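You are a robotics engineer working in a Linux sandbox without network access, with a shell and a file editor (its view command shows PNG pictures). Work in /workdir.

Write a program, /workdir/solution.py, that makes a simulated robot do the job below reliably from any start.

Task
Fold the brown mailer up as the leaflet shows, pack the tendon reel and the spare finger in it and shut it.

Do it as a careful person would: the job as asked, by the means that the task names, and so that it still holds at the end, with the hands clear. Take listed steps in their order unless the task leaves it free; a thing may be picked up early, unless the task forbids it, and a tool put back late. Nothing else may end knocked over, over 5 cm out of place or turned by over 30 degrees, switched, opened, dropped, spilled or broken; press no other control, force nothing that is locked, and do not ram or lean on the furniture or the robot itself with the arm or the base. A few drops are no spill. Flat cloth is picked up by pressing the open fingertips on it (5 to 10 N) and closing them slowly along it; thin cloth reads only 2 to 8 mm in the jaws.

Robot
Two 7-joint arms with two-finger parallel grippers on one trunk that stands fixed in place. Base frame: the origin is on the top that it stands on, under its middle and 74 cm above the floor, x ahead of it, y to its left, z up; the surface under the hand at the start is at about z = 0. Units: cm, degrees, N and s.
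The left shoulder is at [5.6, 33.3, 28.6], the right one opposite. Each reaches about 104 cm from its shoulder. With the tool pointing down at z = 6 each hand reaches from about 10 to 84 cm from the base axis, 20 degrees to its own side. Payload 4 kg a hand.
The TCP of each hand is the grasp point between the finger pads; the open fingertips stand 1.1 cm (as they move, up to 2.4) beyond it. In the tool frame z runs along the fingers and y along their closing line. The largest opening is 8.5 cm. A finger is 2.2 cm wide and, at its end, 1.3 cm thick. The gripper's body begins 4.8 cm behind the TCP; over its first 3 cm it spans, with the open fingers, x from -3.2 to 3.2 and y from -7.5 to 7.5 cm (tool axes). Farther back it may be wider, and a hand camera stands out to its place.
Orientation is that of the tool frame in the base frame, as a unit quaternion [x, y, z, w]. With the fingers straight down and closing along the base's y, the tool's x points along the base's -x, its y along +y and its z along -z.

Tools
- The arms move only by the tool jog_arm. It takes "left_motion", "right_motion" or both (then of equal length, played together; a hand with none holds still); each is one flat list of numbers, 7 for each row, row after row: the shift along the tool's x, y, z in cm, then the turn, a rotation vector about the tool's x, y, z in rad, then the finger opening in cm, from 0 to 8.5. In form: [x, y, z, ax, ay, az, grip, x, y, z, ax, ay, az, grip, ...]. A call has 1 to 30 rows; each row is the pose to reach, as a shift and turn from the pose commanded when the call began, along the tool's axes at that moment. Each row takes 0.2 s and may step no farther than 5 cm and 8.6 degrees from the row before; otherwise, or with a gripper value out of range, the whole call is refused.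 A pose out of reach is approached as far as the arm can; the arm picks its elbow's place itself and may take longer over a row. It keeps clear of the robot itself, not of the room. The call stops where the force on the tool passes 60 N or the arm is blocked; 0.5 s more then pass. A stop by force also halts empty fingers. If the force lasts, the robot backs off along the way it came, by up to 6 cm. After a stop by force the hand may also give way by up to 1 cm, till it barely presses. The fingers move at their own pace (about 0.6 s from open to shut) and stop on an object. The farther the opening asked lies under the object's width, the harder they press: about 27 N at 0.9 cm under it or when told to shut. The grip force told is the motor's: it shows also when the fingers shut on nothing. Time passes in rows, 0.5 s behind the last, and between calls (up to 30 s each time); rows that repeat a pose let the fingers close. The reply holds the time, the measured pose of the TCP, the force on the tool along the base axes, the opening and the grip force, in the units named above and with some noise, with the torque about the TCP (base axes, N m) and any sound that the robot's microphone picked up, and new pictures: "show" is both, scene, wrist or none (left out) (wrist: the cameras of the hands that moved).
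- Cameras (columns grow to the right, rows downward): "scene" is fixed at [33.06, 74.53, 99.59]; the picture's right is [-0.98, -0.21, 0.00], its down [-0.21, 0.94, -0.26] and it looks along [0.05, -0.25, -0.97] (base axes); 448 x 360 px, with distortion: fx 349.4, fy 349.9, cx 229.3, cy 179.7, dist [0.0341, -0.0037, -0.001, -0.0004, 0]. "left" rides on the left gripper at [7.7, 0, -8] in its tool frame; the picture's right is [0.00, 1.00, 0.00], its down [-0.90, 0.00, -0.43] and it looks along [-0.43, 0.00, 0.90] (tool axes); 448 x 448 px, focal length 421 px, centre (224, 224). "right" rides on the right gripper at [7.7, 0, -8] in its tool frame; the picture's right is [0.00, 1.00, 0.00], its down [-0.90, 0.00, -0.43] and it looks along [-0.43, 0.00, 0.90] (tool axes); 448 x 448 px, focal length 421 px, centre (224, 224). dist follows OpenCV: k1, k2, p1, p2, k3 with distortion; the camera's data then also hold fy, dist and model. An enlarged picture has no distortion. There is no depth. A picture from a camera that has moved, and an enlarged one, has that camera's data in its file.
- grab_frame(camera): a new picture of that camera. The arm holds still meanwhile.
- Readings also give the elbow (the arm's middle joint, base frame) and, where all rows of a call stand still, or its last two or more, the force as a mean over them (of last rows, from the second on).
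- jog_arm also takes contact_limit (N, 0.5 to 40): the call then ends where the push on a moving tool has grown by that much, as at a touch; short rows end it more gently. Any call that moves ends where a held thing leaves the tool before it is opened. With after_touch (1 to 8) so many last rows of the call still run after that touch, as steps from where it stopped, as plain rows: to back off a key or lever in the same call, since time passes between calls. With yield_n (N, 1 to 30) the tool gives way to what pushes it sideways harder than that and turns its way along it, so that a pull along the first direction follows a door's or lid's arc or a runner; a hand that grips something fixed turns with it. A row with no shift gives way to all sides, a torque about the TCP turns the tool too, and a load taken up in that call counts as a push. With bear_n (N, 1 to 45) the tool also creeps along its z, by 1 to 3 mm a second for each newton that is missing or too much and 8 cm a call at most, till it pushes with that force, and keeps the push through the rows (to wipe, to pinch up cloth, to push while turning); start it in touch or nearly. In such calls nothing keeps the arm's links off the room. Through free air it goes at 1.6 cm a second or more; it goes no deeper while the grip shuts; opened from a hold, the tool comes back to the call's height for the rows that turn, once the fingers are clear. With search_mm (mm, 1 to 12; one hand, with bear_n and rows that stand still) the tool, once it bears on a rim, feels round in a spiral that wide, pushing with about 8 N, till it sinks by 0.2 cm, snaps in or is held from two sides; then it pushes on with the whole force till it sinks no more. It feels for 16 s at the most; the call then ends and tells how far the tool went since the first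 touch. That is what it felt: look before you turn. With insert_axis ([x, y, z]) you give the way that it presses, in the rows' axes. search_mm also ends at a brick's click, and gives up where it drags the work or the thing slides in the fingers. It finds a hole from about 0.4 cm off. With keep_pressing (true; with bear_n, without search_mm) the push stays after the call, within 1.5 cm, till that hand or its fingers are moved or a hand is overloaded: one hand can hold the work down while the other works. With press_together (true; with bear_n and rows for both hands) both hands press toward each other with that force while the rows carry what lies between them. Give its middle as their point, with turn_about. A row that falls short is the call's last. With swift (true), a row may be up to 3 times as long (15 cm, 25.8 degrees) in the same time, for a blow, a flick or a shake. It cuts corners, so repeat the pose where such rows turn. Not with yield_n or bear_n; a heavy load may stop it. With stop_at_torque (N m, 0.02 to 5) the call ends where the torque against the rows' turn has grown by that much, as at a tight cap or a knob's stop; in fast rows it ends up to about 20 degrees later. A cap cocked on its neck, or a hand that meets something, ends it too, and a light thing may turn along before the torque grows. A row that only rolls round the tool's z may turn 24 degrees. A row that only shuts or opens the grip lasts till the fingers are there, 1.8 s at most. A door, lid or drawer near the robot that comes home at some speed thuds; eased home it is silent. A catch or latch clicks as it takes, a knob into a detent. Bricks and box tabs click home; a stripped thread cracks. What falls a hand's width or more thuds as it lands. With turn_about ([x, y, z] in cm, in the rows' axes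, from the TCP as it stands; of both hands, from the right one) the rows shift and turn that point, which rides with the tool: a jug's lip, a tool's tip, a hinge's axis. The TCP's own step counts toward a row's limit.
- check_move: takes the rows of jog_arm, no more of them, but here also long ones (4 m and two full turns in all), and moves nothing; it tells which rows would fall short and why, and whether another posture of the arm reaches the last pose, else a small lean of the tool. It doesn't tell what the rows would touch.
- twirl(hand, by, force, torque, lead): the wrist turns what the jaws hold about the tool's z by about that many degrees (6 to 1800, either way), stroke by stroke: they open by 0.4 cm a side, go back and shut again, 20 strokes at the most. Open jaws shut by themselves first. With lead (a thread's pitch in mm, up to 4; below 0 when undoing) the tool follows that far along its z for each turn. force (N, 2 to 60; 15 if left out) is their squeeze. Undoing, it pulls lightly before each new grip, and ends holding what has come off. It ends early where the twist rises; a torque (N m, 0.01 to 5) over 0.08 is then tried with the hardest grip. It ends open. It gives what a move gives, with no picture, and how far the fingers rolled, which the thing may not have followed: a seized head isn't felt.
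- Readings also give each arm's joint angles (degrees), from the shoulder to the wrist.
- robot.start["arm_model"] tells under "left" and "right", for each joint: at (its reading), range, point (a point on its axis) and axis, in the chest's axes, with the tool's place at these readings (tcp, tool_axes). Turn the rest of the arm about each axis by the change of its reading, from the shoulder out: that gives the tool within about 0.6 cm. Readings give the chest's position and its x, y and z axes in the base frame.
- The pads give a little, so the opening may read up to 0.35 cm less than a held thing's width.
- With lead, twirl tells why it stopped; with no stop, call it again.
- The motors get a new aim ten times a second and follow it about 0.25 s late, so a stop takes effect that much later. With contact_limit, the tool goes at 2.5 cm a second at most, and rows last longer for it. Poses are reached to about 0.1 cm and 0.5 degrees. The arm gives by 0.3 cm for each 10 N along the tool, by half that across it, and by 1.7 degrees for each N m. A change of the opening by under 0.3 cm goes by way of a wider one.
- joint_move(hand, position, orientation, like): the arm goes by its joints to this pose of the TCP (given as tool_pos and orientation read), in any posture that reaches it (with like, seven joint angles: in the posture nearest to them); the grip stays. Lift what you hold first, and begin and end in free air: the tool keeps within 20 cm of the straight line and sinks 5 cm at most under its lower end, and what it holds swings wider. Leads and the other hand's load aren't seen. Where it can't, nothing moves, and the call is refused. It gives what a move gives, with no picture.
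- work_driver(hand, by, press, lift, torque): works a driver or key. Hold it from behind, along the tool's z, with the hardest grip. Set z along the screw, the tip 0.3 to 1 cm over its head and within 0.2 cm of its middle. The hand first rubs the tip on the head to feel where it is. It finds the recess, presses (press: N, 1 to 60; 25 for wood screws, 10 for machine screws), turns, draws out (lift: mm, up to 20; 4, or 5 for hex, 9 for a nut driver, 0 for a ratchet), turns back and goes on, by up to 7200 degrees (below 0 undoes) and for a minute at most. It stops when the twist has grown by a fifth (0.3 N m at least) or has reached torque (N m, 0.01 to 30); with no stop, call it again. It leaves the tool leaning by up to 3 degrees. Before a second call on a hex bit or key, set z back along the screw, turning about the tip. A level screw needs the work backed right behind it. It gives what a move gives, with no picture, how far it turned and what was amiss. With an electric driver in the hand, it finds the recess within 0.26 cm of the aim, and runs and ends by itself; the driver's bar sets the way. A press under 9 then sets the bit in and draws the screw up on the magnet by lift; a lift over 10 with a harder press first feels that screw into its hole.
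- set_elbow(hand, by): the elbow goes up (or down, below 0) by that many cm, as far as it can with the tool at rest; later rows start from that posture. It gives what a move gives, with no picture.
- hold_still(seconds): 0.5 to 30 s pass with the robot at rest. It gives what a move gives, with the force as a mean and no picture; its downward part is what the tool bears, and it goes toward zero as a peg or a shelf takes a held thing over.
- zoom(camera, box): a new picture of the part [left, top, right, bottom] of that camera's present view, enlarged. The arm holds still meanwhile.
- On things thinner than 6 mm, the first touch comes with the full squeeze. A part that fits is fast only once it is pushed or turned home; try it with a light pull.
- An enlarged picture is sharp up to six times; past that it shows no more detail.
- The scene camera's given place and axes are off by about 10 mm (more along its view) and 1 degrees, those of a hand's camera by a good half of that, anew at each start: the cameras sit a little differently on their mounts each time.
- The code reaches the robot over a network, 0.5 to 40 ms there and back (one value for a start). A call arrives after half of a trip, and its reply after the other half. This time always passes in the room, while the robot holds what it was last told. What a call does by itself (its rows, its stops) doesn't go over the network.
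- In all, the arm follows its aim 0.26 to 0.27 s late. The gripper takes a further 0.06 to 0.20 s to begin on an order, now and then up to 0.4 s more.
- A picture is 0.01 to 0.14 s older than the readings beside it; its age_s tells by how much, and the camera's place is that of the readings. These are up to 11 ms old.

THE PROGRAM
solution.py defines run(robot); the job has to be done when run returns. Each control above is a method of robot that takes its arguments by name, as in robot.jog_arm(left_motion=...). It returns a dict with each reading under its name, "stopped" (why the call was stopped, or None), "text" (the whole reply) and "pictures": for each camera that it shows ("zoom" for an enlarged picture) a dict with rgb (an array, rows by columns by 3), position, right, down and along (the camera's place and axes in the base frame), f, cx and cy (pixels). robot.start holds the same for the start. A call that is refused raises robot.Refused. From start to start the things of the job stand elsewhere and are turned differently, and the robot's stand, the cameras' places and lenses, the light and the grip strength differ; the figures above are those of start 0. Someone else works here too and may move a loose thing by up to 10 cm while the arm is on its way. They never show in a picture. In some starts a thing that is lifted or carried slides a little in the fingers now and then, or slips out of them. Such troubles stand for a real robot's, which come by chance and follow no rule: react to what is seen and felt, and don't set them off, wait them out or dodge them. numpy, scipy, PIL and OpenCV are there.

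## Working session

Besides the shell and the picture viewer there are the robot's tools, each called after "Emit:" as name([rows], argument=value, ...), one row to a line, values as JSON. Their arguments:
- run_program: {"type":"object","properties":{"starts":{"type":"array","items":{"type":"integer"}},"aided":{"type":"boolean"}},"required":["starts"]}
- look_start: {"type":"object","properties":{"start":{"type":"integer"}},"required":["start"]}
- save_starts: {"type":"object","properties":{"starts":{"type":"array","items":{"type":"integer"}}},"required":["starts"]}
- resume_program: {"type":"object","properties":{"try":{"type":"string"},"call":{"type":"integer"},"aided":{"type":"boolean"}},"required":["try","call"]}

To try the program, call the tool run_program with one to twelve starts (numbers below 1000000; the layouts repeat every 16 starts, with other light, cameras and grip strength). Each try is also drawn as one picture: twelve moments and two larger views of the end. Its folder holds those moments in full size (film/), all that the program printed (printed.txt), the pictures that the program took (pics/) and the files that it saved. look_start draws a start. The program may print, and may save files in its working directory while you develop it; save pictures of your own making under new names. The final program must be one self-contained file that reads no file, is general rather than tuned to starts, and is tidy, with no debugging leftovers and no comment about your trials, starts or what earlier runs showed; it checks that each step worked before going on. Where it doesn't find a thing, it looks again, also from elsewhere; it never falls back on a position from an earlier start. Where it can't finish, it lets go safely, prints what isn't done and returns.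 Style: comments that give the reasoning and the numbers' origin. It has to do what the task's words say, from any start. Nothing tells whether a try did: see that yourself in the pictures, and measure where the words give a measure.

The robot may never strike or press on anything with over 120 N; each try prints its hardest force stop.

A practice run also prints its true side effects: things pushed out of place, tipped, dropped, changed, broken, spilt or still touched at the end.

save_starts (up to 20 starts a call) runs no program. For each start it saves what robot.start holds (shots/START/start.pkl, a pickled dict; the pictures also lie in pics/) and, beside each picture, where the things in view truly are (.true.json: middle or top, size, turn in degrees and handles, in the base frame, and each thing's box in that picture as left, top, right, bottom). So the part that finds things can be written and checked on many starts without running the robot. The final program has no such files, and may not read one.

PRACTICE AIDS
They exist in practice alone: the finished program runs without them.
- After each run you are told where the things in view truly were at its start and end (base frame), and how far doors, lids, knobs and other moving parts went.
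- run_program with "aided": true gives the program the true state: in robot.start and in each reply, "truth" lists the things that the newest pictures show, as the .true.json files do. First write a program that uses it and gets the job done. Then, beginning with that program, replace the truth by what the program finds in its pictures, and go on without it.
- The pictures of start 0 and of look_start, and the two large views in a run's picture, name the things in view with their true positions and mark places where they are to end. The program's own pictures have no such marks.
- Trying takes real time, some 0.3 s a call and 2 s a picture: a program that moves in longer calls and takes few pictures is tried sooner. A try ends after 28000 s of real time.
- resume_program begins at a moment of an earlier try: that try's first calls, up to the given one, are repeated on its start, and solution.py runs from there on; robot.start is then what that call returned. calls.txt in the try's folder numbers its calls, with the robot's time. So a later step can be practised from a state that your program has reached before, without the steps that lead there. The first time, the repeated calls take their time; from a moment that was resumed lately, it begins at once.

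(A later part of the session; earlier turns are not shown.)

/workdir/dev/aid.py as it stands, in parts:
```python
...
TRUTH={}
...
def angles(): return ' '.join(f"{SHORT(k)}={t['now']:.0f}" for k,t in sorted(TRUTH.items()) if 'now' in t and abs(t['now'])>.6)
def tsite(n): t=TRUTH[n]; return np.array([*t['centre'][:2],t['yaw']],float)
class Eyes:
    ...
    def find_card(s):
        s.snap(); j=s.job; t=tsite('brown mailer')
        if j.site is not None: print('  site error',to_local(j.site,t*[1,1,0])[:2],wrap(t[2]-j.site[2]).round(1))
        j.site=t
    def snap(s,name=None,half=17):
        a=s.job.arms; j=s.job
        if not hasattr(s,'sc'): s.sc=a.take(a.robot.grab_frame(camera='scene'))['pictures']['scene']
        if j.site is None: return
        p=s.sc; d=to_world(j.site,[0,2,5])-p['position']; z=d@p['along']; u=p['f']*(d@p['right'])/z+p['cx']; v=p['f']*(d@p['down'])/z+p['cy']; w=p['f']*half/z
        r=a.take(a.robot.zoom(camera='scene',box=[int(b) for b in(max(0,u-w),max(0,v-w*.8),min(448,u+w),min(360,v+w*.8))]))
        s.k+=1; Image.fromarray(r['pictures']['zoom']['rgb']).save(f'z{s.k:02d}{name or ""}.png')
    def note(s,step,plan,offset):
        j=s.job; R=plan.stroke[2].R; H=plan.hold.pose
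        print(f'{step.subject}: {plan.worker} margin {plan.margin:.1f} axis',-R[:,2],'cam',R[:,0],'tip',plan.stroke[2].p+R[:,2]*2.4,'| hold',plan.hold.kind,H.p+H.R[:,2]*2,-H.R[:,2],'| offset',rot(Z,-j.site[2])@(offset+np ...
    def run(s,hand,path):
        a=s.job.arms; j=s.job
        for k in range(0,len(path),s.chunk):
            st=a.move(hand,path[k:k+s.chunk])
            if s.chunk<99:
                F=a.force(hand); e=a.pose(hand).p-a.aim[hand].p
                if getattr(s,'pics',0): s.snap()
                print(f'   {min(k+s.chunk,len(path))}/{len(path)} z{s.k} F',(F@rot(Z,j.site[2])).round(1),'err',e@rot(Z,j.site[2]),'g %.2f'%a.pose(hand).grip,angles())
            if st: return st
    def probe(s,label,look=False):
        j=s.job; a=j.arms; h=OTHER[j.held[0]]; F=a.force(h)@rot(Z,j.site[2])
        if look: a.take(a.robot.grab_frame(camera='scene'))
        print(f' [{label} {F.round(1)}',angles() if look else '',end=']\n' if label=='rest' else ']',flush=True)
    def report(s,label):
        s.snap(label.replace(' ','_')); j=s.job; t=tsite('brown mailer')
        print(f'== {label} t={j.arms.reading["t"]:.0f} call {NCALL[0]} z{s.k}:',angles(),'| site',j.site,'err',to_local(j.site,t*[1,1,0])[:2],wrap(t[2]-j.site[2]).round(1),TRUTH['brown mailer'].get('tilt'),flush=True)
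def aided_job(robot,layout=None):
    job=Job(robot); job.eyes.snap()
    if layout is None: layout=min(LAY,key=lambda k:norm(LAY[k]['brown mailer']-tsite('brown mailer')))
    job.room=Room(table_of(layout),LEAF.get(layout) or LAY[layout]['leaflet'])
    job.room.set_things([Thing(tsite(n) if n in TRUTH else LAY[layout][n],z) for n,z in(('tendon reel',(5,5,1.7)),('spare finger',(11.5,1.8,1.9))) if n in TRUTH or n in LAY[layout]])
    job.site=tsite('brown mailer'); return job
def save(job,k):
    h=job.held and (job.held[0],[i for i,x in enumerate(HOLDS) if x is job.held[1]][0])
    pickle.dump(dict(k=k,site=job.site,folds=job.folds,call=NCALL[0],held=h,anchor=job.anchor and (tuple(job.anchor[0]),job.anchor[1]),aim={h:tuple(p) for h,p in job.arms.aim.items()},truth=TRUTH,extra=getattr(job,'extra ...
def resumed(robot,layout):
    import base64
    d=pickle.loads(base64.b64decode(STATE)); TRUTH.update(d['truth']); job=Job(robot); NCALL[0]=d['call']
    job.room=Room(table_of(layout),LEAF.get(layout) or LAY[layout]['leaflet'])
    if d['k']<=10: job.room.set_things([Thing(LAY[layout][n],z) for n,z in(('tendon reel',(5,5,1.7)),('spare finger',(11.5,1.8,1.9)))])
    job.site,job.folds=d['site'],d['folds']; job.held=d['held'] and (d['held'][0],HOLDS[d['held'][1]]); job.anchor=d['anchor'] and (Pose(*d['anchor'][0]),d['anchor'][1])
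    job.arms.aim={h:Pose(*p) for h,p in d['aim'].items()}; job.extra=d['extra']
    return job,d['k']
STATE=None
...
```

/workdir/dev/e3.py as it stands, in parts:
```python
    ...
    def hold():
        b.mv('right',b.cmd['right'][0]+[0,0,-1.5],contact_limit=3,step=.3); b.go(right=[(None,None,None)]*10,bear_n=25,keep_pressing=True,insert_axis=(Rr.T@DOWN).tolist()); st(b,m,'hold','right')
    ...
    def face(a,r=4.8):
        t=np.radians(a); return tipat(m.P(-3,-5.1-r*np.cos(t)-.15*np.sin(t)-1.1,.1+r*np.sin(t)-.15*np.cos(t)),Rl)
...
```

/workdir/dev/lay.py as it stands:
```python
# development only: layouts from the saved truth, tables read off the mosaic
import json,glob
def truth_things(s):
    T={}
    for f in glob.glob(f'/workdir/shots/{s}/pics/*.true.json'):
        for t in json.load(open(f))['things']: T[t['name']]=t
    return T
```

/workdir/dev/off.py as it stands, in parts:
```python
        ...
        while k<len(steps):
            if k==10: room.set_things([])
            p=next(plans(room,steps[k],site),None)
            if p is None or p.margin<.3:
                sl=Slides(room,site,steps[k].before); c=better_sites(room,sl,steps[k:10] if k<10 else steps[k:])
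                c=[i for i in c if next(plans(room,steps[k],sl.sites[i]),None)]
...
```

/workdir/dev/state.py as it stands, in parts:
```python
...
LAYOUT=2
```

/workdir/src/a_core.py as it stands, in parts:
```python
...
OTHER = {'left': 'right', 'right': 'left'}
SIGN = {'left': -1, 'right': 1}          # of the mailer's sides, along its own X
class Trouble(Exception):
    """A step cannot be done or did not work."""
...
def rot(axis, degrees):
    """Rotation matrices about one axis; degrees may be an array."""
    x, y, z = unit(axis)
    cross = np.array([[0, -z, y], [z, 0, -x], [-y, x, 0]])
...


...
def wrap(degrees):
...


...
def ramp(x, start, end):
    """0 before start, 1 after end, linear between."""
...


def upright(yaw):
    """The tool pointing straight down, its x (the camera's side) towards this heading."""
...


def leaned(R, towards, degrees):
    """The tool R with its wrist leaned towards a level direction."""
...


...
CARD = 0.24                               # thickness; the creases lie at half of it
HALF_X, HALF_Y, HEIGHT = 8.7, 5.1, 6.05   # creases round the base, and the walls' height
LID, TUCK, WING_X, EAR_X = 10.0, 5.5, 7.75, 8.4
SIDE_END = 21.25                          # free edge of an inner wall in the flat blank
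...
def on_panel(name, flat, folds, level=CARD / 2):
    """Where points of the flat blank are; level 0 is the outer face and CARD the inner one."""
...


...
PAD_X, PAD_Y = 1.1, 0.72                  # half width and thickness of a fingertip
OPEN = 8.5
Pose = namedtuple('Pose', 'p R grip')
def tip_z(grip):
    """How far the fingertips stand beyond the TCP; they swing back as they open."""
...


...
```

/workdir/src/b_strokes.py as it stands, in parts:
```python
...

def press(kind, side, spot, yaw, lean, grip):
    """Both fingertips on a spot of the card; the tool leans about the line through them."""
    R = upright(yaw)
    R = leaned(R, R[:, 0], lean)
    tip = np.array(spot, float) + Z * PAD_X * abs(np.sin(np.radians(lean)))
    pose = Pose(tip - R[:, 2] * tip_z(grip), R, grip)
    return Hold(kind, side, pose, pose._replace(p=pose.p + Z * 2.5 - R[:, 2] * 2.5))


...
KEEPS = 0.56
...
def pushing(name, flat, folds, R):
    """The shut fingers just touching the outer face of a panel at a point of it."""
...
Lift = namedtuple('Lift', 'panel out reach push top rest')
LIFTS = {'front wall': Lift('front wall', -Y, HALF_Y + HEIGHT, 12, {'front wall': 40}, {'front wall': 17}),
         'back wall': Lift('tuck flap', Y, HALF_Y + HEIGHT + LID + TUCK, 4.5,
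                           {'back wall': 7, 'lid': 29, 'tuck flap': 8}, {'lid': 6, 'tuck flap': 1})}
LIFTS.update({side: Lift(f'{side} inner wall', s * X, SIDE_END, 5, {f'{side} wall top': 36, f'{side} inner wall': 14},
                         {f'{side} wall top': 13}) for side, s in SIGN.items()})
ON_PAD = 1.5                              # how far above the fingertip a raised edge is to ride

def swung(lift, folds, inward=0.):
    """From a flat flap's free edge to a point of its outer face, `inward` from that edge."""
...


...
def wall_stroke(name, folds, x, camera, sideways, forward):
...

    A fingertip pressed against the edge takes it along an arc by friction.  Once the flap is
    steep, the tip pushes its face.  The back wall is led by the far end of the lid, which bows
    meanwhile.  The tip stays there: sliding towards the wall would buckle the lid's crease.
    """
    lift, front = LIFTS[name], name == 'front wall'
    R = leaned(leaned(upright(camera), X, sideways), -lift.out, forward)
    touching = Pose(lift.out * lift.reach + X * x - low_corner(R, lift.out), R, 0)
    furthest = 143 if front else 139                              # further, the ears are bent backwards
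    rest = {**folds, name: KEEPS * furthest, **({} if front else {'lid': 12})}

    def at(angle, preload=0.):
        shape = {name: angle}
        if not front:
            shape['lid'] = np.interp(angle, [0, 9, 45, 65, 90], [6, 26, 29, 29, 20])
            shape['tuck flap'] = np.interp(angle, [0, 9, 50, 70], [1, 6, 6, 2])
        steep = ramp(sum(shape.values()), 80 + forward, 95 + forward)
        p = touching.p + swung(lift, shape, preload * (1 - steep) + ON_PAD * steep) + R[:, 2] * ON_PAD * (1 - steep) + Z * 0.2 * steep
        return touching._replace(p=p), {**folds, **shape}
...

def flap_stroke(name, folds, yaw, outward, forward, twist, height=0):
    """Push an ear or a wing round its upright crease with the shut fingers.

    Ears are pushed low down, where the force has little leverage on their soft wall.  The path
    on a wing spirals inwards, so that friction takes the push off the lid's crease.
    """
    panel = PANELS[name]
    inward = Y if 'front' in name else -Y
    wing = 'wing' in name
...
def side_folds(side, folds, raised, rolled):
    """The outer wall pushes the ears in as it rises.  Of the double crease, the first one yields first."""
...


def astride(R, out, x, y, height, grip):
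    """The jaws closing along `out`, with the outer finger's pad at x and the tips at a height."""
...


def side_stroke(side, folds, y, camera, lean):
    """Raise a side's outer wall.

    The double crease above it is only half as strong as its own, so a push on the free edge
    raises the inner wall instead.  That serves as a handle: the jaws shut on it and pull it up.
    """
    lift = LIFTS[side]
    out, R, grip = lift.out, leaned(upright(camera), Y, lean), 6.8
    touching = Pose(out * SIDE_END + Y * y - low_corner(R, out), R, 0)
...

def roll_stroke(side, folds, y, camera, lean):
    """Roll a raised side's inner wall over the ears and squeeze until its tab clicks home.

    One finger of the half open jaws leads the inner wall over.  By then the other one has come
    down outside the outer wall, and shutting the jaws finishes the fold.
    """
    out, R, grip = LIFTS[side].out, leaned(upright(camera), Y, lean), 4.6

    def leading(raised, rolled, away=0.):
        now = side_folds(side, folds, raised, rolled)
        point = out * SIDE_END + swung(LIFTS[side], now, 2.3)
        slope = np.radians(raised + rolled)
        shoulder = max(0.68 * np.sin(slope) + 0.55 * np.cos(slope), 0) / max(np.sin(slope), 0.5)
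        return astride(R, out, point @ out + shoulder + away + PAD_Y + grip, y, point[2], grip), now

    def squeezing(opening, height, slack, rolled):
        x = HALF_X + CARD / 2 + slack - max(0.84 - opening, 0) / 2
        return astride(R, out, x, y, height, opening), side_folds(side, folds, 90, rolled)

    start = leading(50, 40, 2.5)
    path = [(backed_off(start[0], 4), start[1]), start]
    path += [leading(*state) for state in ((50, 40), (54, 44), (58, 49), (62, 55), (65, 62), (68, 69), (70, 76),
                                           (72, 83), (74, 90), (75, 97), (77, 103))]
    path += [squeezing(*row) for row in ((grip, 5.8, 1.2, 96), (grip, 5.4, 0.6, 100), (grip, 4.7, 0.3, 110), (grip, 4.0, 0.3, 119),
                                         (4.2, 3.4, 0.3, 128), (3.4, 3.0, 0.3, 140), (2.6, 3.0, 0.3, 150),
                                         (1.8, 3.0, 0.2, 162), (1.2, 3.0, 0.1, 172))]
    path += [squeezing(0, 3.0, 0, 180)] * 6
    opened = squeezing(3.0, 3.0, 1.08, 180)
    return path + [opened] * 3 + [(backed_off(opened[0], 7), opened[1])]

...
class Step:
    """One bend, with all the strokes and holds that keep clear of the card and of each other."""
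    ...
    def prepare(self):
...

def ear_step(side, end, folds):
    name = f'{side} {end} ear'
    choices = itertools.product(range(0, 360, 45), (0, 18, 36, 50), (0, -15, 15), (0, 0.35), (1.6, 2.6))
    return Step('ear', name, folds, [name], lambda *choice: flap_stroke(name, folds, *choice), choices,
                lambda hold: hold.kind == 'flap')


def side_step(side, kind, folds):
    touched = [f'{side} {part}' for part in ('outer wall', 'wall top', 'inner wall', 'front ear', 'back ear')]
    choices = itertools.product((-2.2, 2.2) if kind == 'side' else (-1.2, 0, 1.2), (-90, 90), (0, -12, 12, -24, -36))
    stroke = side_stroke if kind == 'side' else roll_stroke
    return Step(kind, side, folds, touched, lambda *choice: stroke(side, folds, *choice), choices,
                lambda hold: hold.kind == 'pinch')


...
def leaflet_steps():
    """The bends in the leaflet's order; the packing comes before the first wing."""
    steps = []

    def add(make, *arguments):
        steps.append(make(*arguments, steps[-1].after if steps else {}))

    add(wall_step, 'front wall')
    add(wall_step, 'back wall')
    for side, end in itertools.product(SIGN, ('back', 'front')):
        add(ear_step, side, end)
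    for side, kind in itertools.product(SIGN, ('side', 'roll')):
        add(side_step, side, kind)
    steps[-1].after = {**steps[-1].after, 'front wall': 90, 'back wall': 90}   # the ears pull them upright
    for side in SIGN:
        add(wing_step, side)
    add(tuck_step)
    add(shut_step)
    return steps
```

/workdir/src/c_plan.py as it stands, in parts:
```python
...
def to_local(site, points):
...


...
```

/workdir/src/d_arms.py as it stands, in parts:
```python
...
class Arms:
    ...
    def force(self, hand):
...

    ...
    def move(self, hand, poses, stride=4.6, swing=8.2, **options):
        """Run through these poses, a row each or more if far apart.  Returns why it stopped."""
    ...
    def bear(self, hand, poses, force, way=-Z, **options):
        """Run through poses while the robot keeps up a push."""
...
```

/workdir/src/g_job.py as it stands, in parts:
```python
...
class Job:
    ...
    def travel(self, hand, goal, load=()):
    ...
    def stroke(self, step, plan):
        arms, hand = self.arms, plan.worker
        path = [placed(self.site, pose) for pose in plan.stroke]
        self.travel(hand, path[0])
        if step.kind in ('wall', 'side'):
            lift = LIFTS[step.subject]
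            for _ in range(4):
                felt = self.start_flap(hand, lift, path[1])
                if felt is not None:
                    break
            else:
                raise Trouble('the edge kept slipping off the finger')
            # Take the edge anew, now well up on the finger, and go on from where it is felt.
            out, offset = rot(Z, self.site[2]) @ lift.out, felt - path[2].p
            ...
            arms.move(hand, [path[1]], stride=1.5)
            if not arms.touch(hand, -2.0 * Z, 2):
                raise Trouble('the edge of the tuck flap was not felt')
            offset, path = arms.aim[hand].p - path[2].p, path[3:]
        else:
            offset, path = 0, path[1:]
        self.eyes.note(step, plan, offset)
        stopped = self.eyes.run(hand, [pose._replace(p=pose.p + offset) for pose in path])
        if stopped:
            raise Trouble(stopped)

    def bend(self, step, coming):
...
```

```bash
cd /workdir; python - <<'E'
import re
s=open('src/b_strokes.py').read()

s=s.replace('''def press(kind,''','''def swivelled(pose, pivot, turn):
    return Pose(pivot + turn @ (pose.p - pivot), turn @ pose.R, pose.grip)


def press(kind,''')

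s=s.replace('''LIFTS.update({side: Lift(f'{side} inner wall', s * X, SIDE_END, 5, {f'{side} wall top': 36, f'{side} inner wall': 14},
                         {f'{side} wall top': 13}) for side, s in SIGN.items()})
''','')

s=s.replace('''    furthest = 143 if front else 139                              # further, the ears are bent backwards
    rest = {**folds, name: KEEPS * furthest, **({} if front else {'lid': 12})}
''','''    furthest = 143 if front else 134
    rest = {**folds, **({name: 74} if front else {name: 58, 'lid': 16})}
''')

s=s.replace('''def flap_stroke(''','''def flatten_stroke(folds, x, camera, back, sideways):
    """Press the raised back wall almost flat onto the base, so that it springs back to upright.

    Leaning, its ears would stand too high for the sides to roll over them.  The lid rides up on
    the front wall meanwhile, which takes out the lid's own bend.
    """
    R = leaned(leaned(upright(camera), X, sideways), Y, back)
    furthest, first = 170, folds['back wall']
    rest = {**folds, 'back wall': 90, 'lid': 0}
    rim = on_panel('front wall', (0, -HALF_Y - HEIGHT), folds)

    def at(angle):
        now = {**folds, 'back wall': angle}
        to_rim = rim - on_panel('back wall', (0, HALF_Y + HEIGHT), now)
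        now['lid'] = min(folds['lid'], np.degrees(np.arctan2(to_rim[2], to_rim[1])) % 360 - angle)
        return pushing('back wall', (x, HALF_Y + 4.6), now, R), now

    start = at(first)[0]
    path = [(start._replace(p=start.p + Y * away + Z * up), folds) for away, up in ((5, 3), (2, 0))]
    path += [at(angle) for angle in np.arange(first, furthest, 8)] + [at(furthest)] * 10
    path += [(at(angle)[0], at(angle)[1] if angle > 90 else rest) for angle in range(furthest - 10, 79, -10)]
    return path + [(path[-1][0]._replace(p=path[-1][0].p + Y * 3 + Z * 3), rest)]


def flap_stroke(''')

a=s.index('def side_stroke('); b=s.index('def roll_stroke(')
s=s[:a]+'''def side_point(side, folds, inward=0.):
    """Distance from the middle and height of a point on an inner wall's outer face."""
    point = on_panel(f'{side} inner wall', (SIGN[side] * (SIDE_END - inward), 0), folds, 0)
    return point[0] * SIGN[side], point[2]


SIDE_TILT = 3.5                           # lifts a flat side's edge 1.8 cm off the table


def side_stroke(side, folds, y, camera, lean):
    """Raise a side's outer wall, while the holder tilts the card so that a finger gets below its edge.

    The double crease above the wall is only half as strong as its own, so a push on the free edge
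    raises the inner wall instead.  That serves as a handle: the jaws shut on it and pull it up.
    """
    out, R, grip = SIGN[side] * X, leaned(upright(camera), Y, lean), 6.8
    below = 1.2                                                   # the tip, under the edge

    def edge(raised, rolled):
        return side_point(side, side_folds(side, folds, raised, rolled))

    def at(x, height, opening, raised, rolled):
        return astride(R, out, x, y, height, opening), side_folds(side, folds, raised, rolled)

    def lifting(rolled, away=0., up=0.):
        """At first the hand leans outwards, which keeps its inner finger above the outer wall."""
        x, z = edge(0, rolled)
        pose, now = at(x + away, z + up - below, grip, 0, rolled)
        return swivelled(pose, out * x + Z * z, rot(np.cross(Z, out), 18 * ramp(rolled, 40, 10))), now

    path = [lifting(0, 1.2, 5), lifting(0, 1.2), lifting(0)] + [lifting(rolled, -0.1) for rolled in range(2, 47, 4)]
    (x, z), (shut_x, shut_z) = edge(0, 46), edge(0, 90)
    centre, depth = shut_x - CARD / 2, shut_z - (z - below)
    for share in (0.2, 0.4, 0.6, 0.8, 1, 1, 1, 1):
        opening = grip * (1 - share)
        path.append(at((x - grip / 2) * (1 - share) + centre * share + opening / 2, z - below, opening, 0, 45 + 45 * share))
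    for raised in [*range(6, 91, 6), 90, 90, 90]:
        x, z = edge(raised, 90 - raised)
        path.append(at(x - CARD / 2, z - depth, 0, raised, 90 - raised))
    path += [at(x + 0.8 * opening, z - depth, opening, 90 - 6 * opening, 6 * opening) for opening in (1.7, 3.4, 5.1, grip, grip)]
    return path + [at(x + 0.8 * grip, z + 1.5, grip, 40, 36)]


'''+s[b:]
s=s.replace('''    out, R, grip = LIFTS[side].out, leaned(upright(camera), Y, lean), 4.6
''','''    out, R, grip = SIGN[side] * X, leaned(upright(camera), Y, lean), 4.6
''')
s=s.replace('''        point = out * SIDE_END + swung(LIFTS[side], now, 2.3)
''','''        x, z = side_point(side, now, 2.3)
''').replace("astride(R, out, point @ out + shoulder + away + PAD_Y + grip, y, point[2], grip)","astride(R, out, x + shoulder + away + PAD_Y + grip, y, z, grip)")
s=s.replace("start = leading(50, 40, 2.5)","start = leading(40, 36, 2)").replace("((50, 40), (54, 44),","((40, 36), (45, 38), (50, 40), (54, 44),")
s=s.replace('''def ear_step(''','''def flatten_step(folds):
    choices = itertools.product((-4.5, 0, 4.5), (50, 90, 130), (26, 34, 42), (0, -15, 15))
    return Step('flatten', 'back wall', folds, ['back wall', 'lid', 'tuck flap'], lambda *choice: flatten_stroke(folds, *choice),
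                choices, lambda hold: hold.kind == 'flap')


def ear_step(''')
s=s.replace('''    add(wall_step, 'back wall')
''','''    add(wall_step, 'back wall')
    add(flatten_step)
''')
s=s.replace('''    choices = itertools.product((-2.2, 2.2) if kind == 'side' else (-1.2, 0, 1.2), (-90, 90), (0, -12, 12, -24, -36))''',
'''    choices = itertools.product((-2.4, 2.4) if kind == 'side' else (-1.2, 0, 1.2), (-90, 90), (0, -12, 12, -24, -36))''')
open('src/b_strokes.py','w').write(s)

s=open('src/g_job.py').read()
s=s.replace('''        self.travel(hand, path[0])
        if step.kind in ('wall', 'side'):
''','''        if step.kind == 'side':
            # The holder tilts the card about the far side's crease.
            out, level = rot(Z, self.site[2]) @ X * SIGN[step.subject], arms.aim[OTHER[hand]]
            tilt = self.site * [1, 1, 0] - out * HALF_X, rot(np.cross(out, Z), SIDE_TILT)
            path = [swivelled(pose, *tilt) for pose in path]
        self.travel(hand, path[0])
        if step.kind == 'side':
            arms.move(OTHER[hand], [swivelled(level, *tilt)] * 2, swing=1)
            arms.move(hand, [path[1]], stride=1.5)
            arms.bear(hand, [arms.aim[hand]] * 12, 3.5, -out)
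            self.eyes.probe('edge', True)  #dev
            offset, path = out * ((arms.aim[hand].p - path[2].p) @ out + 0.2), path[3:]
        elif step.kind == 'wall':
''')
s=s.replace('''        if stopped:
            raise Trouble(stopped)
''','''        if step.kind == 'side':
            arms.move(OTHER[hand], [level] * 2, swing=1)
        if stopped:
            raise Trouble(stopped)
''')
open('src/g_job.py','w').write(s)
E
sed -i 's/if k==10: room/if k==11: room/; s/steps\[k:10\] if k<10/steps[k:11] if k<11/' dev/off.py
sed -i "s/if d\['k'\]<=10/if d['k']<=11/" dev/aid.py
cat > /tmp/t.py <<'E'
exec(open('/workdir/dev/off.py').read().split("if __name__")[0])
for k,s in enumerate(leaflet_steps()):
    t=time.time(); s.prepare(); print(k,s.kind,s.subject,len(s.choices),len(s.strokes),len(s.holds),(s.apart>0).sum(),'%.1fs'%(time.time()-t))
E
python /tmp/t.py
```

```text
0 wall front wall 80 72 56 1022 1.5s
1 wall back wall 40 40 20 800 0.9s
2 flatten back wall 81 7 22 154 1.3s
3 ear left back ear 384 10 46 250 3.7s
4 ear left front ear 384 73 45 2029 4.9s
5 ear right back ear 384 10 45 240 3.7s
6 ear right front ear 384 73 46 2102 5.6s
7 side left 20 5 22 44 1.8s
8 roll left 30 12 16 82 1.9s
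9 side right 20 5 18 27 2.0s
10 roll right 30 12 12 46 2.0s
11 wing left lid wing 288 125 12 455 6.3s
12 wing right lid wing 288 127 18 1542 7.1s
13 tuck tuck flap 30 30 22 384 3.3s
14 shut lid 30 30 24 352 1.1s
```

```bash
cd /workdir; cat > dev/m1.py <<'E'
def run(robot):
    job,k0=resumed(robot,LAYOUT) if STATE else (aided_job(robot),0); steps=leaflet_steps()
    job.folds=steps[k0].before
    for k in range(k0,LAST):
        step=steps[k]
        job.eyes.chunk=CHUNK.get(k,99)
        job.eyes.pics=k in CHUNK
        job.bend(step,steps[k:11] if k<11 else steps[k:]); job.eyes.report(step.subject); save(job,k+1)
        if step.subject in TRUTH and TRUTH[step.subject]['now']<50: return
CHUNK={2:5}; LAST=3
E
./rs runs/035_start2 2 dev/m1.py; ./rs runs/034_start2 2 dev/m1.py
```

```text
resume 035_start2 call 57
resume 034_start2 call 55
```

```bash
cd /workdir; ./rs runs/035_start2 2 dev/m1.py
```

```text
resume 035_start2 call 57
```

Emit:
resume_program(try="035_start2", call=57, aided=true)

```text
start 2: the program ran to its end; ended at 133 s after 18 calls; force stops 0; side effects: wh mailer right inner is still touched; picture: runs/039_start2/film.png
truly, at the start (base frame, cm): brown mailer middle [27.5, 43.4, 0.1], turned -108.0 degrees; tendon reel middle [49.2, 59.3, 0.9], turned 172.0 degrees; brown mailer inside top [27.9, 43.3, 0.3], turned -108.0 degrees; spare finger middle [38.3, 64.7, 1.0], turned -44.0 degrees; brown mailer back wall middle [35.3, 40.9, 0.1], turned to -0.0 degrees (shut 90.0, open 0.0); leaflet middle [57.6, 15.3, 13.3], turned -138.0 degrees; brown mailer left back ear middle [38.4, 51.0, 0.1], turned to 0.0 degrees (shut 90.0, open 0.0); brown mailer lid middle [42.9, 38.4, 0.1], turned to -0.0 degrees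 (shut 90.0, open 0.0); brown mailer left lid wing middle [46.0, 47.8, 0.1], turned to 0.0 degrees (shut 90.0, open 0.0); brown mailer left outer wall middle [31.2, 54.6, 0.1], turned to -0.0 degrees (shut 90.0, open 0.0); brown mailer left wall top middle [32.2, 57.7, 0.1], turned to -0.0 degrees (shut 90.0, open 0.0); brown mailer tuck flap middle [50.2, 36.0, 0.1], turned to -0.0 degrees (shut 90.0, open 0.0); brown mailer right back ear middle [31.8, 30.8, 0.1], turned to 0.0 degrees (shut 90.0, open 0.0); brown mailer right lid wing middle [39.8, 28.9, 0.1], turned to 0.0 degrees (shut 90.0, open 0.0); brown mailer left inner wall middle [33.2, 60.8, 0.1], turned to -0.0 degrees (shut 90.0, open 0.0); brown mailer front wall middle [19.8, 45.9, 0.1], turned to 0.0 degrees (shut 90.0, open 0.0)
truly, at the end (base frame, cm): brown mailer middle [27.1, 43.7, 0.1], turned -107.0 degrees; tendon reel middle [49.2, 59.3, 0.9], turned 172.0 degrees; brown mailer inside top [27.4, 43.6, 0.3], turned -107.0 degrees; spare finger middle [38.3, 64.7, 1.0], turned -44.0 degrees; brown mailer right inner wall middle [21.7, 26.2, 0.1], turned to 1.0 degrees (shut 90.0, open 0.0); brown mailer right wall top middle [22.7, 29.3, 0.1], turned to -0.9 degrees (shut 90.0, open 0.0); brown mailer right outer wall middle [23.6, 32.4, 0.1], turned to -0.0 degrees (shut 90.0, open 0.0); brown mailer right back ear middle [29.5, 31.9, 3.0], turned to -14.5 degrees (shut 90.0, open 0.0); brown mailer left lid wing middle [33.9, 52.0, 11.1], turned to 0.1 degrees (shut 90.0, open 0.0); brown mailer lid middle [31.0, 42.5, 11.0], turned to 16.1 degrees (shut 90.0, open 0.0); brown mailer left back ear middle [35.7, 52.1, 3.0], turned to -14.5 degrees (shut 90.0, open 0.0); brown mailer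 back wall middle [32.1, 42.1, 3.2], turned to 87.8 degrees (shut 90.0, open 0.0); brown mailer right front ear middle [17.5, 35.4, 2.5], turned to -1.1 degrees (shut 90.0, open 0.0); brown mailer right lid wing middle [28.1, 32.9, 11.1], turned to 0.0 degrees (shut 90.0, open 0.0); brown mailer tuck flap middle [29.2, 43.0, 18.4], turned to 1.3 degrees (shut 90.0, open 0.0); brown mailer left outer wall middle [30.5, 54.9, 0.1], turned to 0.0 degrees (shut 90.0, open 0.0)
truly, parts that move: brown mailer back wall turns from 90 (shut) to 0 (open) degrees: -0 at the start, -0.3 to 152.8 on the way, 87.8 at the end; brown mailer left back ear turns from 90 (shut) to 0 (open) degrees: 0 at the start, -34.2 to 0.1 on the way, -14.5 at the end; brown mailer lid turns from 90 (shut) to 0 (open) degrees: -0 at the start, -0 to 39.7 on the way, 16.1 at the end; brown mailer left lid wing turns from 90 (shut) to 0 (open) degrees: 0 at the start, 0 to 0.1 on the way, 0.1 at the end; brown mailer left outer wall turns from 90 (shut) to 0 (open) degrees: -0 at the start, -0 to 0.3 on the way, 0 at the end; brown mailer left wall top turns from 90 (shut) to 0 (open) degrees: -0 at the start, -0 to -0 on the way, 0 at the end; brown mailer tuck flap turns from 90 (shut) to 0 (open) degrees: -0 at the start, -0 to 8.2 on the way, 1.3 at the end; brown mailer right back ear turns from 90 (shut) to 0 (open) degrees: 0 at the start, -34.2 to 0.1 on the way, -14.5 at the end
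back wall: left margin 3.0 axis [-0.    0.67  0.74] cam [ 0.    0.74 -0.67] tip [-4.5   8.39  3.12] | hold flap [17.63 -0.04  0.39] [0.3  0.17 0.94] | offset [0. 0. 0.] call 59
   5/35 z1 F [1.8 0.4 0.1] err [-0.22 -0.02 -0.12] g 0.01 bw=80 fw=70 lfe=-1 lid=18 rfe=-1 riw=1 rwt=-1 tf=2
   10/35 z2 F [-0.3  1.4  0.5] err [-0.3  -0.   -0.13] g 0.01 bw=121 fw=70 lfe=-1 lid=18 rfe=-1 riw=1 rwt=-1 tf=2
   15/35 z3 F [ 4.8 10.  18.6] err [-0.29  0.53  0.73] g 0.01 bw=144 fw=70 lbe=-7 lfe=-1 lid=18 rbe=-7 rfe=-1 riw=1 rwt=-1 tf=2
   20/35 z4 F [ 5.6 10.8 28.2] err [-0.32  0.55  0.98] g 0.01 bw=150 fw=70 lbe=-24 lfe=-1 lid=12 rbe=-24 rfe=-1 riw=1 rwt=-1 tf=2
   25/35 z5 F [ 5.4  9.1 23.8] err [-0.32  0.49  0.83] g 0.01 bw=153 fw=70 lbe=-34 lfe=-1 lid=10 rbe=-34 rfe=-1 riw=1 rwt=-1 tf=2
   30/35 z6 F [-0.3  0.7  0.6] err [-0.21 -0.08  0.  ] g 0.01 bw=113 fw=70 lbe=-14 lfe=-1 lid=16 rbe=-14 rfe=-1 riw=1 rwt=-1 tf=2
   35/35 z7 F [-0.3 -0.4  0.5] err [-0.16 -0.18 -0.26] g 0.01 bw=88 fw=70 lbe=-14 lfe=-1 lid=16 rbe=-14 rfe=-1 riw=1 rwt=-1 tf=1
== back wall t=132 call 75 z8: bw=88 fw=70 lbe=-14 lfe=-1 lid=16 rbe=-14 rfe=-1 riw=1 rwt=-1 tf=1 | site [  27.86   44.21 -107.7 ] err [ 0.72 -0.57] 0.7 0
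```

```bash
cd /workdir; python - <<'E'
s=open('src/b_strokes.py').read()
s=s.replace("furthest, first = 170, folds['back wall']","furthest, first = 164, folds['back wall']").replace("rest = {**folds, 'back wall': 90, 'lid': 0}","rest = {**folds, 'back wall': 86}")
open('src/b_strokes.py','w').write(s)
E
cat > /tmp/t.py <<'E'
exec(open('/workdir/dev/off.py').read().split("if __name__")[0])
S=leaflet_steps()
for k in map(int,sys.argv[1:]):
    s=S[k]; t=time.time(); s.prepare(); print(k,s.kind,s.subject,len(s.choices),len(s.strokes),len(s.holds),(s.apart>0).sum(),'%.1fs'%(time.time()-t))
    if len(s.strokes)<25:
        ok=[c for c in s.choices if any(all(np.allclose(a.p,b[0].p) and np.allclose(a.R,b[0].R) for a,b in zip(st,s.make(*c))) for st in s.strokes)]
        print('   ',ok,s.stroke_room)
E
python /tmp/t.py 2 3 4 7 8 9 10
```

```text
2 flatten back wall 81 7 20 140 1.3s
    [(-4.5, 90, 42, 0), (-4.5, 90, 42, 15), (0, 90, 42, 0), (0, 90, 42, -15), (0, 90, 42, 15), (4.5, 90, 42, 0), (4.5, 90, 42, -15)] [1.1 0.9 1.1 0.8 0.8 1.1 0.9]
3 ear left back ear 384 3 32 48 4.1s
    [(0, 50, -15, 0.35, 2.6), (45, 50, 15, 0.35, 1.6), (45, 50, 15, 0.35, 2.6)] [0.4 0.5 1. ]
4 ear left front ear 384 45 43 1208 5.1s
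7 side left 20 2 22 14 1.8s
    [(-2.4, -90, -12), (-2.4, 90, -12)] [0.6 0.4]
8 roll left 30 5 16 32 1.6s
    [(-1.2, -90, -24), (-1.2, -90, -36), (0, -90, -24), (0, -90, -36), (1.2, -90, -36)] [0.4 0.4 0.4 0.4 0.4]
9 side right 20 2 18 8 1.9s
    [(-2.4, -90, -12), (-2.4, 90, -12)] [0.6 0.4]
10 roll right 30 5 12 17 2.3s
    [(-1.2, -90, -24), (-1.2, -90, -36), (0, -90, -24), (0, -90, -36), (1.2, -90, -36)] [0.4 0.4 0.4 0.4 0.4]
```

```bash
cd /workdir; python - <<'E'
s=open('src/b_strokes.py').read()
a=s.index('def flatten_stroke('); b=s.index('def flap_stroke(')
s=s[:a]+'''def upright_stroke(folds, x, camera, sideways):
    """Set the back wall upright and the lid leaning back, out of the hands' way.

    A leaning wall holds its ears too high for the sides to roll over them.  The jaws take the
    tuck flap deep enough to hold the lid as well, and use the lid as a push rod on the wall.
    """
    R = leaned(upright(camera), X, sideways)
    rest = {**folds, 'back wall': 86, 'lid': -26}

    def at(wall, lid, grip=0, further=0.):
        now = {**folds, 'back wall': wall, 'lid': lid}
        along = leaned(R, Y, 90 - wall - lid)
        tip = on_panel('lid', (x, 21.15 + TUCK - 6.6 - further), now)
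        return Pose(tip - along[:, 2] * tip_z(0), along, grip), now

    first = folds['back wall'], folds['lid']
    path = [at(*first, OPEN, further) for further in (-8, -5, -2.5, 0)] + [at(*first, grip) for grip in (6, 4, 2, 0, 0, 0, 0)]
    path += [at(wall, np.interp(wall, [first[0], 70, 90, 150], [first[1], 2, -18, -60])) for wall in range(first[0] + 5, 149, 5)]
    path += [at(150, -60, 0, further) for further in (0, 0.25, 0.5)] + [at(150, -60, 0, 0.7)] * 15
    path += [at(*state) for state in ((150, -60), (140, -55), (130, -50), (120, -44), (110, -38), (100, -32))]
    path += [at(100, -32, grip) for grip in (2, 4, 6, OPEN, OPEN)]
    return path + [(at(100, -32, OPEN, further)[0], rest) for further in (-4, -8)]


'''+s[b:]
a=s.index('def flatten_step('); b=s.index('def ear_step(')
s=s[:a]+'''def upright_step(folds):
    choices = itertools.product((-4, 0, 4), (0, 180), (0, -12, 12))
    return Step('upright', 'back wall', folds, ['back wall', 'lid', 'tuck flap'], lambda *choice: upright_stroke(folds, *choice),
                choices, lambda hold: hold.kind == 'flap')


'''+s[b:]
s=s.replace('add(flatten_step)','add(upright_step)')
open('src/b_strokes.py','w').write(s)
E
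python /tmp/t.py 2 3 4 7 8 9 10
```

```text
2 upright back wall 18 10 30 292 0.9s
    [(-4, 0, 0), (-4, 0, -12), (-4, 180, 0), (-4, 180, -12), (0, 0, 0), (0, 180, 0), (4, 0, 0), (4, 0, 12), (4, 180, 0), (4, 180, 12)] [0.5 0.5 0.5 0.5 0.5 0.5 0.5 0.5 0.5 0.5]
3 ear left back ear 384 28 50 728 3.5s
4 ear left front ear 384 120 65 4269 5.5s
7 side left 20 10 22 109 1.3s
    [(-2.4, -90, 0), (-2.4, -90, -12), (-2.4, -90, 12), (-2.4, 90, 0), (-2.4, 90, -12), (2.4, -90, 0), (2.4, -90, -12), (2.4, -90, 12), (2.4, 90, 0), (2.4, 90, -12)] [0.7 0.6 0.6 0.7 0.6 0.7 0.6 0.6 0.7 0.6]
8 roll left 30 24 16 183 1.3s
    [(-1.2, -90, 0), (-1.2, -90, -12), (-1.2, -90, 12), (-1.2, -90, -24), (-1.2, -90, -36), (-1.2, 90, -12), (-1.2, 90, -24), (-1.2, 90, -36), (0, -90, 0), (0, -90, -12), (0, -90, 12), (0, -90, -24), (0, -90, -36), (0, 90, -12), (0, 90, -24), (0, 90, -36), (1.2, -90, 0), (1.2, -90, -12), (1.2, -90, 12), (1.2, -90, -24), (1.2, -90, -36), (1.2, 90, -12), (1.2, 90, -24), (1.2, 90, -36)] [0.7 0.5 0.6 0.4 0.4 0.5 0.4 0.4 0.7 0.5 0.5 0.4 0.4 0.5 0.4 0.4 0.7 0.6 0.5 0.4 0.4 0.3 0.4 0.4]
9 side right 20 10 18 73 1.4s
    [(-2.4, -90, 0), (-2.4, -90, -12), (-2.4, -90, 12), (-2.4, 90, 0), (-2.4, 90, -12), (2.4, -90, 0), (2.4, -90, -12), (2.4, -90, 12), (2.4, 90, 0), (2.4, 90, -12)] [0.7 0.6 0.6 0.7 0.6 0.7 0.6 0.6 0.7 0.6]
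10 roll right 30 24 12 104 1.8s
    [(-1.2, -90, 0), (-1.2, -90, -12), (-1.2, -90, 12), (-1.2, -90, -24), (-1.2, -90, -36), (-1.2, 90, -12), (-1.2, 90, -24), (-1.2, 90, -36), (0, -90, 0), (0, -90, -12), (0, -90, 12), (0, -90, -24), (0, -90, -36), (0, 90, -12), (0, 90, -24), (0, 90, -36), (1.2, -90, 0), (1.2, -90, -12), (1.2, -90, 12), (1.2, -90, -24), (1.2, -90, -36), (1.2, 90, -12), (1.2, 90, -24), (1.2, 90, -36)] [0.7 0.5 0.6 0.4 0.4 0.5 0.4 0.4 0.7 0.5 0.5 0.4 0.4 0.5 0.4 0.4 0.7 0.6 0.5 0.4 0.4 0.3 0.4 0.4]
```

```bash
cd /workdir; sed -i 's/^CHUNK=.*/CHUNK={2:8,7:7,8:4}; LAST=9/' dev/m1.py; sed -i 's/job.eyes.pics=k in CHUNK/job.eyes.pics=k in (2,8)/' dev/m1.py; ./rs runs/035_start2 2 dev/m1.py
```

```text
resume 035_start2 call 57
```

Emit:
resume_program(try="035_start2", call=57, aided=true)

```text
start 2: the program ran to its end; ended at 268 s after 51 calls; force stops 0; side effects: wh mailer left inner is still touched; picture: runs/040_start2/film.png
truly, at the start (base frame, cm): brown mailer middle [27.5, 43.4, 0.1], turned -108.0 degrees; tendon reel middle [49.2, 59.3, 0.9], turned 172.0 degrees; brown mailer inside top [27.9, 43.3, 0.3], turned -108.0 degrees; spare finger middle [38.3, 64.7, 1.0], turned -44.0 degrees; brown mailer back wall middle [35.3, 40.9, 0.1], turned to -0.0 degrees (shut 90.0, open 0.0); leaflet middle [57.6, 15.3, 13.3], turned -138.0 degrees; brown mailer left back ear middle [38.4, 51.0, 0.1], turned to 0.0 degrees (shut 90.0, open 0.0); brown mailer lid middle [42.9, 38.4, 0.1], turned to -0.0 degrees (shut 90.0, open 0.0); brown mailer left lid wing middle [46.0, 47.8, 0.1], turned to 0.0 degrees (shut 90.0, open 0.0); brown mailer left outer wall middle [31.2, 54.6, 0.1], turned to -0.0 degrees (shut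 90.0, open 0.0); brown mailer left wall top middle [32.2, 57.7, 0.1], turned to -0.0 degrees (shut 90.0, open 0.0); brown mailer tuck flap middle [50.2, 36.0, 0.1], turned to -0.0 degrees (shut 90.0, open 0.0); brown mailer right back ear middle [31.8, 30.8, 0.1], turned to 0.0 degrees (shut 90.0, open 0.0); brown mailer right lid wing middle [39.8, 28.9, 0.1], turned to 0.0 degrees (shut 90.0, open 0.0); brown mailer left inner wall middle [33.2, 60.8, 0.1], turned to -0.0 degrees (shut 90.0, open 0.0); brown mailer front wall middle [19.8, 45.9, 0.1], turned to 0.0 degrees (shut 90.0, open 0.0)
truly, at the end (base frame, cm): brown mailer middle [33.4, 36.1, 0.1], turned -131.0 degrees; tendon reel middle [49.2, 59.3, 0.9], turned 172.0 degrees; brown mailer inside top [33.8, 35.8, 0.3], turned -131.0 degrees; spare finger middle [38.3, 64.7, 1.0], turned -44.0 degrees; brown mailer left inner wall middle [45.4, 49.9, 0.1], turned to 1.5 degrees (shut 90.0, open 0.0); brown mailer left wall top middle [43.3, 47.4, 0.1], turned to -1.3 degrees (shut 90.0, open 0.0); brown mailer left outer wall middle [41.2, 44.9, 0.1], turned to -0.0 degrees (shut 90.0, open 0.0); brown mailer right back ear middle [30.7, 26.2, 3.6], turned to 68.4 degrees (shut 90.0, open 0.0); brown mailer left back ear middle [43.0, 40.3, 3.6], turned to 62.6 degrees (shut 90.0, open 0.0); brown mailer left front ear middle [35.7, 46.7, 3.6], turned to 59.3 degrees (shut 90.0, open 0.0); brown mailer right wall top middle [23.6, 24.7, 0.1], turned to -0.0 degrees (shut 90.0, open 0.0); brown mailer right outer wall middle [25.7, 27.2, 0.1], turned to 0.1 degrees (shut 90.0, open 0.0); brown mailer right inner wall middle [21.5, 22.2, 0.1], turned to 0.2 degrees (shut 90.0, open 0.0); brown mailer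 right lid wing middle [35.6, 21.0, 8.8], turned to 0.0 degrees (shut 90.0, open 0.0); brown mailer right front ear middle [21.3, 32.5, 2.4], turned to -1.2 degrees (shut 90.0, open 0.0); brown mailer left lid wing middle [48.7, 36.0, 8.8], turned to 0.1 degrees (shut 90.0, open 0.0)
truly, parts that move: brown mailer back wall turns from 90 (shut) to 0 (open) degrees: -0 at the start, -0 to 150.8 on the way, 74.9 at the end; brown mailer left back ear turns from 90 (shut) to 0 (open) degrees: 0 at the start, -27.9 to 62.9 on the way, 62.6 at the end; brown mailer lid turns from 90 (shut) to 0 (open) degrees: -0 at the start, -60.8 to 18.5 on the way, -28.1 at the end; brown mailer left lid wing turns from 90 (shut) to 0 (open) degrees: 0 at the start, 0 to 0.1 on the way, 0.1 at the end; brown mailer left outer wall turns from 90 (shut) to 0 (open) degrees: -0 at the start, -0.1 to 0.4 on the way, -0 at the end; brown mailer left wall top turns from 90 (shut) to 0 (open) degrees: -0 at the start, -1.3 to -0 on the way, -1.3 at the end; brown mailer tuck flap turns from 90 (shut) to 0 (open) degrees: -0 at the start, -2.4 to 1.5 on the way, -0.3 at the end; brown mailer right back ear turns from 90 (shut) to 0 (open) degrees: 0 at the start, -27.9 to 68.5 on the way, 68.4 at the end
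 z2 F [-0.3  2.4 -0.4] err [-0.07 -0.02  0.01] g 0.27 bw=82 fw=70 lfe=-1 lid=-7 rfe=-1 riw=1 row=-1 tf=-2
   24/59 z3 F [ 1.6 -0.   6.1] err [-0.09 -0.12  0.13] g 0.27 bw=125 fw=70 lfe=-1 lid=-40 rfe=-1 riw=1 tf=-1
   32/59 z4 F [ 6.9 -0.6 24.3] err [-0.15 -0.08  0.92] g 0.27 bw=147 fw=70 lbe=-13 lfe=-1 lid=-56 rbe=-13 rfe=-1 riw=1 row=-1 tf=-1
   40/59 z5 F [ 6.2 -1.6 17.8] err [-0.14 -0.19  0.53] g 0.27 bw=151 fw=70 lbe=-28 lfe=-1 lid=-61 rbe=-28 rfe=-1 riw=1 row=-1
   48/59 z6 F [ 1.4 -0.7  4. ] err [-0.2  -0.06  0.08] g 0.27 bw=138 fw=70 lbe=-12 lfe=-1 lid=-53 rbe=-12 rfe=-1 riw=1 row=-2
   56/59 z7 F [-0.1  0.   0. ] err [-0.22  0.14  0.01] g 8.47 bw=88 fw=70 lbe=-12 lfe=-1 lid=-29 rbe=-12 rfe=-1 riw=1 row=-1 tf=-1
   59/59 z8 F [ 0.2  0.8 -0.7] err [0.04 0.05 0.12] g 8.47 bw=81 fw=70 lbe=-12 lfe=-1 lid=-27 rbe=-12 rfe=-1 riw=1 row=-1
== back wall t=139 call 77 z9: bw=81 fw=70 lbe=-12 lfe=-1 lid=-27 rbe=-12 rfe=-1 riw=1 row=-1 | site [  28.11   44.09 -108.35] err [ 0.75 -0.39] 0.4 0
left back ear: left margin 1.4 axis [-0.59 -0.21  0.78] cam [0.57 0.58 0.58] tip [-11.88   6.51   2.63] | hold flap [17.63 -0.04  0.39] [0.3  0.17 0.94] | offset [0. 0. 0.] call 78
== left back ear t=156 call 80 z10: bw=81 fw=70 lbe=63 lfe=-1 lid=-27 rbe=-12 rfe=-1 riw=1 rwt=-1 | site [  28.14   44.09 -108.44] err [ 0.77 -0.42] 0.4 0
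left front ear: left margin 3.0 axis [-0.31 -0.    0.95] cam [0.67 0.71 0.22] tip [-11.57  -6.96   2.4 ] | hold flap [17.63 -0.04  0.39] [0.3  0.17 0.94] | offset [0. 0. 0.] call 81
== left front ear t=170 call 83 z11: bw=81 fw=70 lbe=63 lfe=60 lid=-27 rbe=-12 rfe=-1 riw=1 rwt=-1 | site [  28.13   44.11 -108.41] err [ 0.77 -0.41] 0.4 0
   stop: stopped in row 5 (right hand): the held thing left the tool; the commanded pose is now the measured one
  site error [1.09 0.05] 0.2
right back ear: right margin 2.6 axis [ 0.59 -0.21  0.78] cam [ 0.57 -0.58 -0.58] tip [11.88  6.51  2.63] | hold flap [-17.7    0.    -0.14] [-0. -0.  1.] | offset [0. 0. 0.] call 103
== right back ear t=260 call 105 z13: bw=75 fw=70 lbe=63 lfe=59 liw=2 lwt=-1 lid=-28 rbe=68 rfe=-1 | site [  34.24   35.26 -127.75] err [-0.21 -1.1 ] -3.3 0
right front ear: right margin 2.0 axis [0.31 0.25 0.92] cam [ 0.67 -0.74 -0.03] tip [11.56 -7.01  2.76] | hold flap [-17.7    0.    -0.14] [-0. -0.  1.] | offset [0. 0. 0.] call 106
== right front ear t=268 call 108 z14: bw=75 fw=70 lbe=63 lfe=59 liw=2 lwt=-1 lid=-28 rbe=68 rfe=-1 | site [  34.18   35.26 -127.9 ] err [-0.19 -1.13] -3.1 0
```

```bash
cd /workdir; ./sheet v/s40.png 5 0.7 runs/040_start2/z*.png; sed -n '78,110p' runs/040_start2/calls.txt | cut -c1-220
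```

```text
78 149.5 s jog_arm
79 156.5 s jog_arm
80 156.5 s zoom
81 164.1 s jog_arm
82 170.3 s jog_arm
83 170.3 s zoom
84 175.2 s jog_arm
85 176.8 s jog_arm
86 178.1 s jog_arm
87 179.1 s jog_arm
88 214.2 s jog_arm
89 220.6 s jog_arm
90 221.6 s jog_arm
91 223.3 s jog_arm
92 225.3 s jog_arm
93 228.6 s jog_arm
94 230.6 s jog_arm
95 232.1 s jog_arm
96 232.1 s zoom
97 234.5 s jog_arm
98 239.5 s jog_arm
99 241.4 s jog_arm
100 243.0 s jog_arm
101 245.1 s jog_arm
102 246.5 s jog_arm
103 253.5 s jog_arm
104 259.7 s jog_arm
105 259.7 s zoom
106 261.9 s jog_arm
107 268.0 s jog_arm
108 268.1 s zoom
```

View /workdir/v/s40.png

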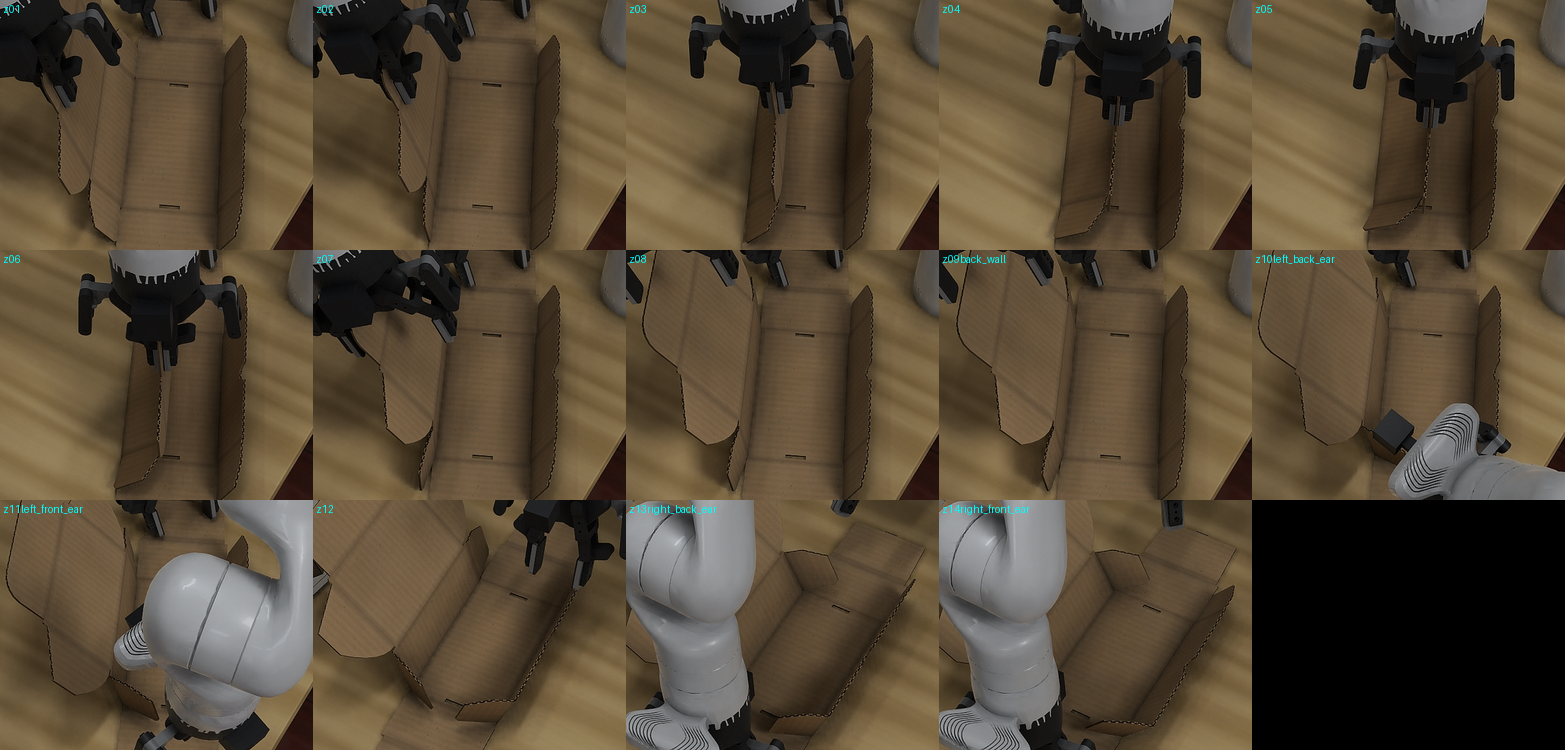

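```bash
cd /workdir; sed -i 's/^CHUNK=.*/CHUNK={5:3}; LAST=6/' dev/m1.py; sed -i 's/job.eyes.pics=k in (2,8)/job.eyes.pics=k in CHUNK/' dev/m1.py
python - <<'E'
s=open('/workdir/dev/aid.py').read()
s=s.replace("""'g %.2f'%a.pose(hand).grip,angles())""","""'g %.2f'%a.pose(hand).grip,s.changes(),'H',(a.force(OTHER[hand])@rot(Z,j.site[2])).round(0))""")
s=s.replace("""    def probe(s,""","""    def changes(s):
        now=dict(w.split('=') for w in angles().split()); t=tsite('brown mailer'); j=s.job
        now['e']=','.join('%.1f'%v for v in (*to_local(j.site,t*[1,1,0])[:2],wrap(t[2]-j.site[2])))
        old=getattr(s,'old',{}); s.old=now
        return ' '.join(f'{k}={now.get(k,0)}' for k in sorted({*now,*old}) if now.get(k)!=old.get(k))
    def probe(s,""")
s=s.replace("""        j=s.job; R=plan.stroke[2].R""","""        s.snap(); print('  ',s.changes()); j=s.job; R=plan.stroke[2].R""")
s=s.replace("        j.site=t\n","        j.site=t; print('  ',s.changes())\n")
open('/workdir/dev/aid.py','w').write(s)
E
./rs runs/040_start2 5 dev/m1.py
```

```text
resume 040_start2 call 83
```

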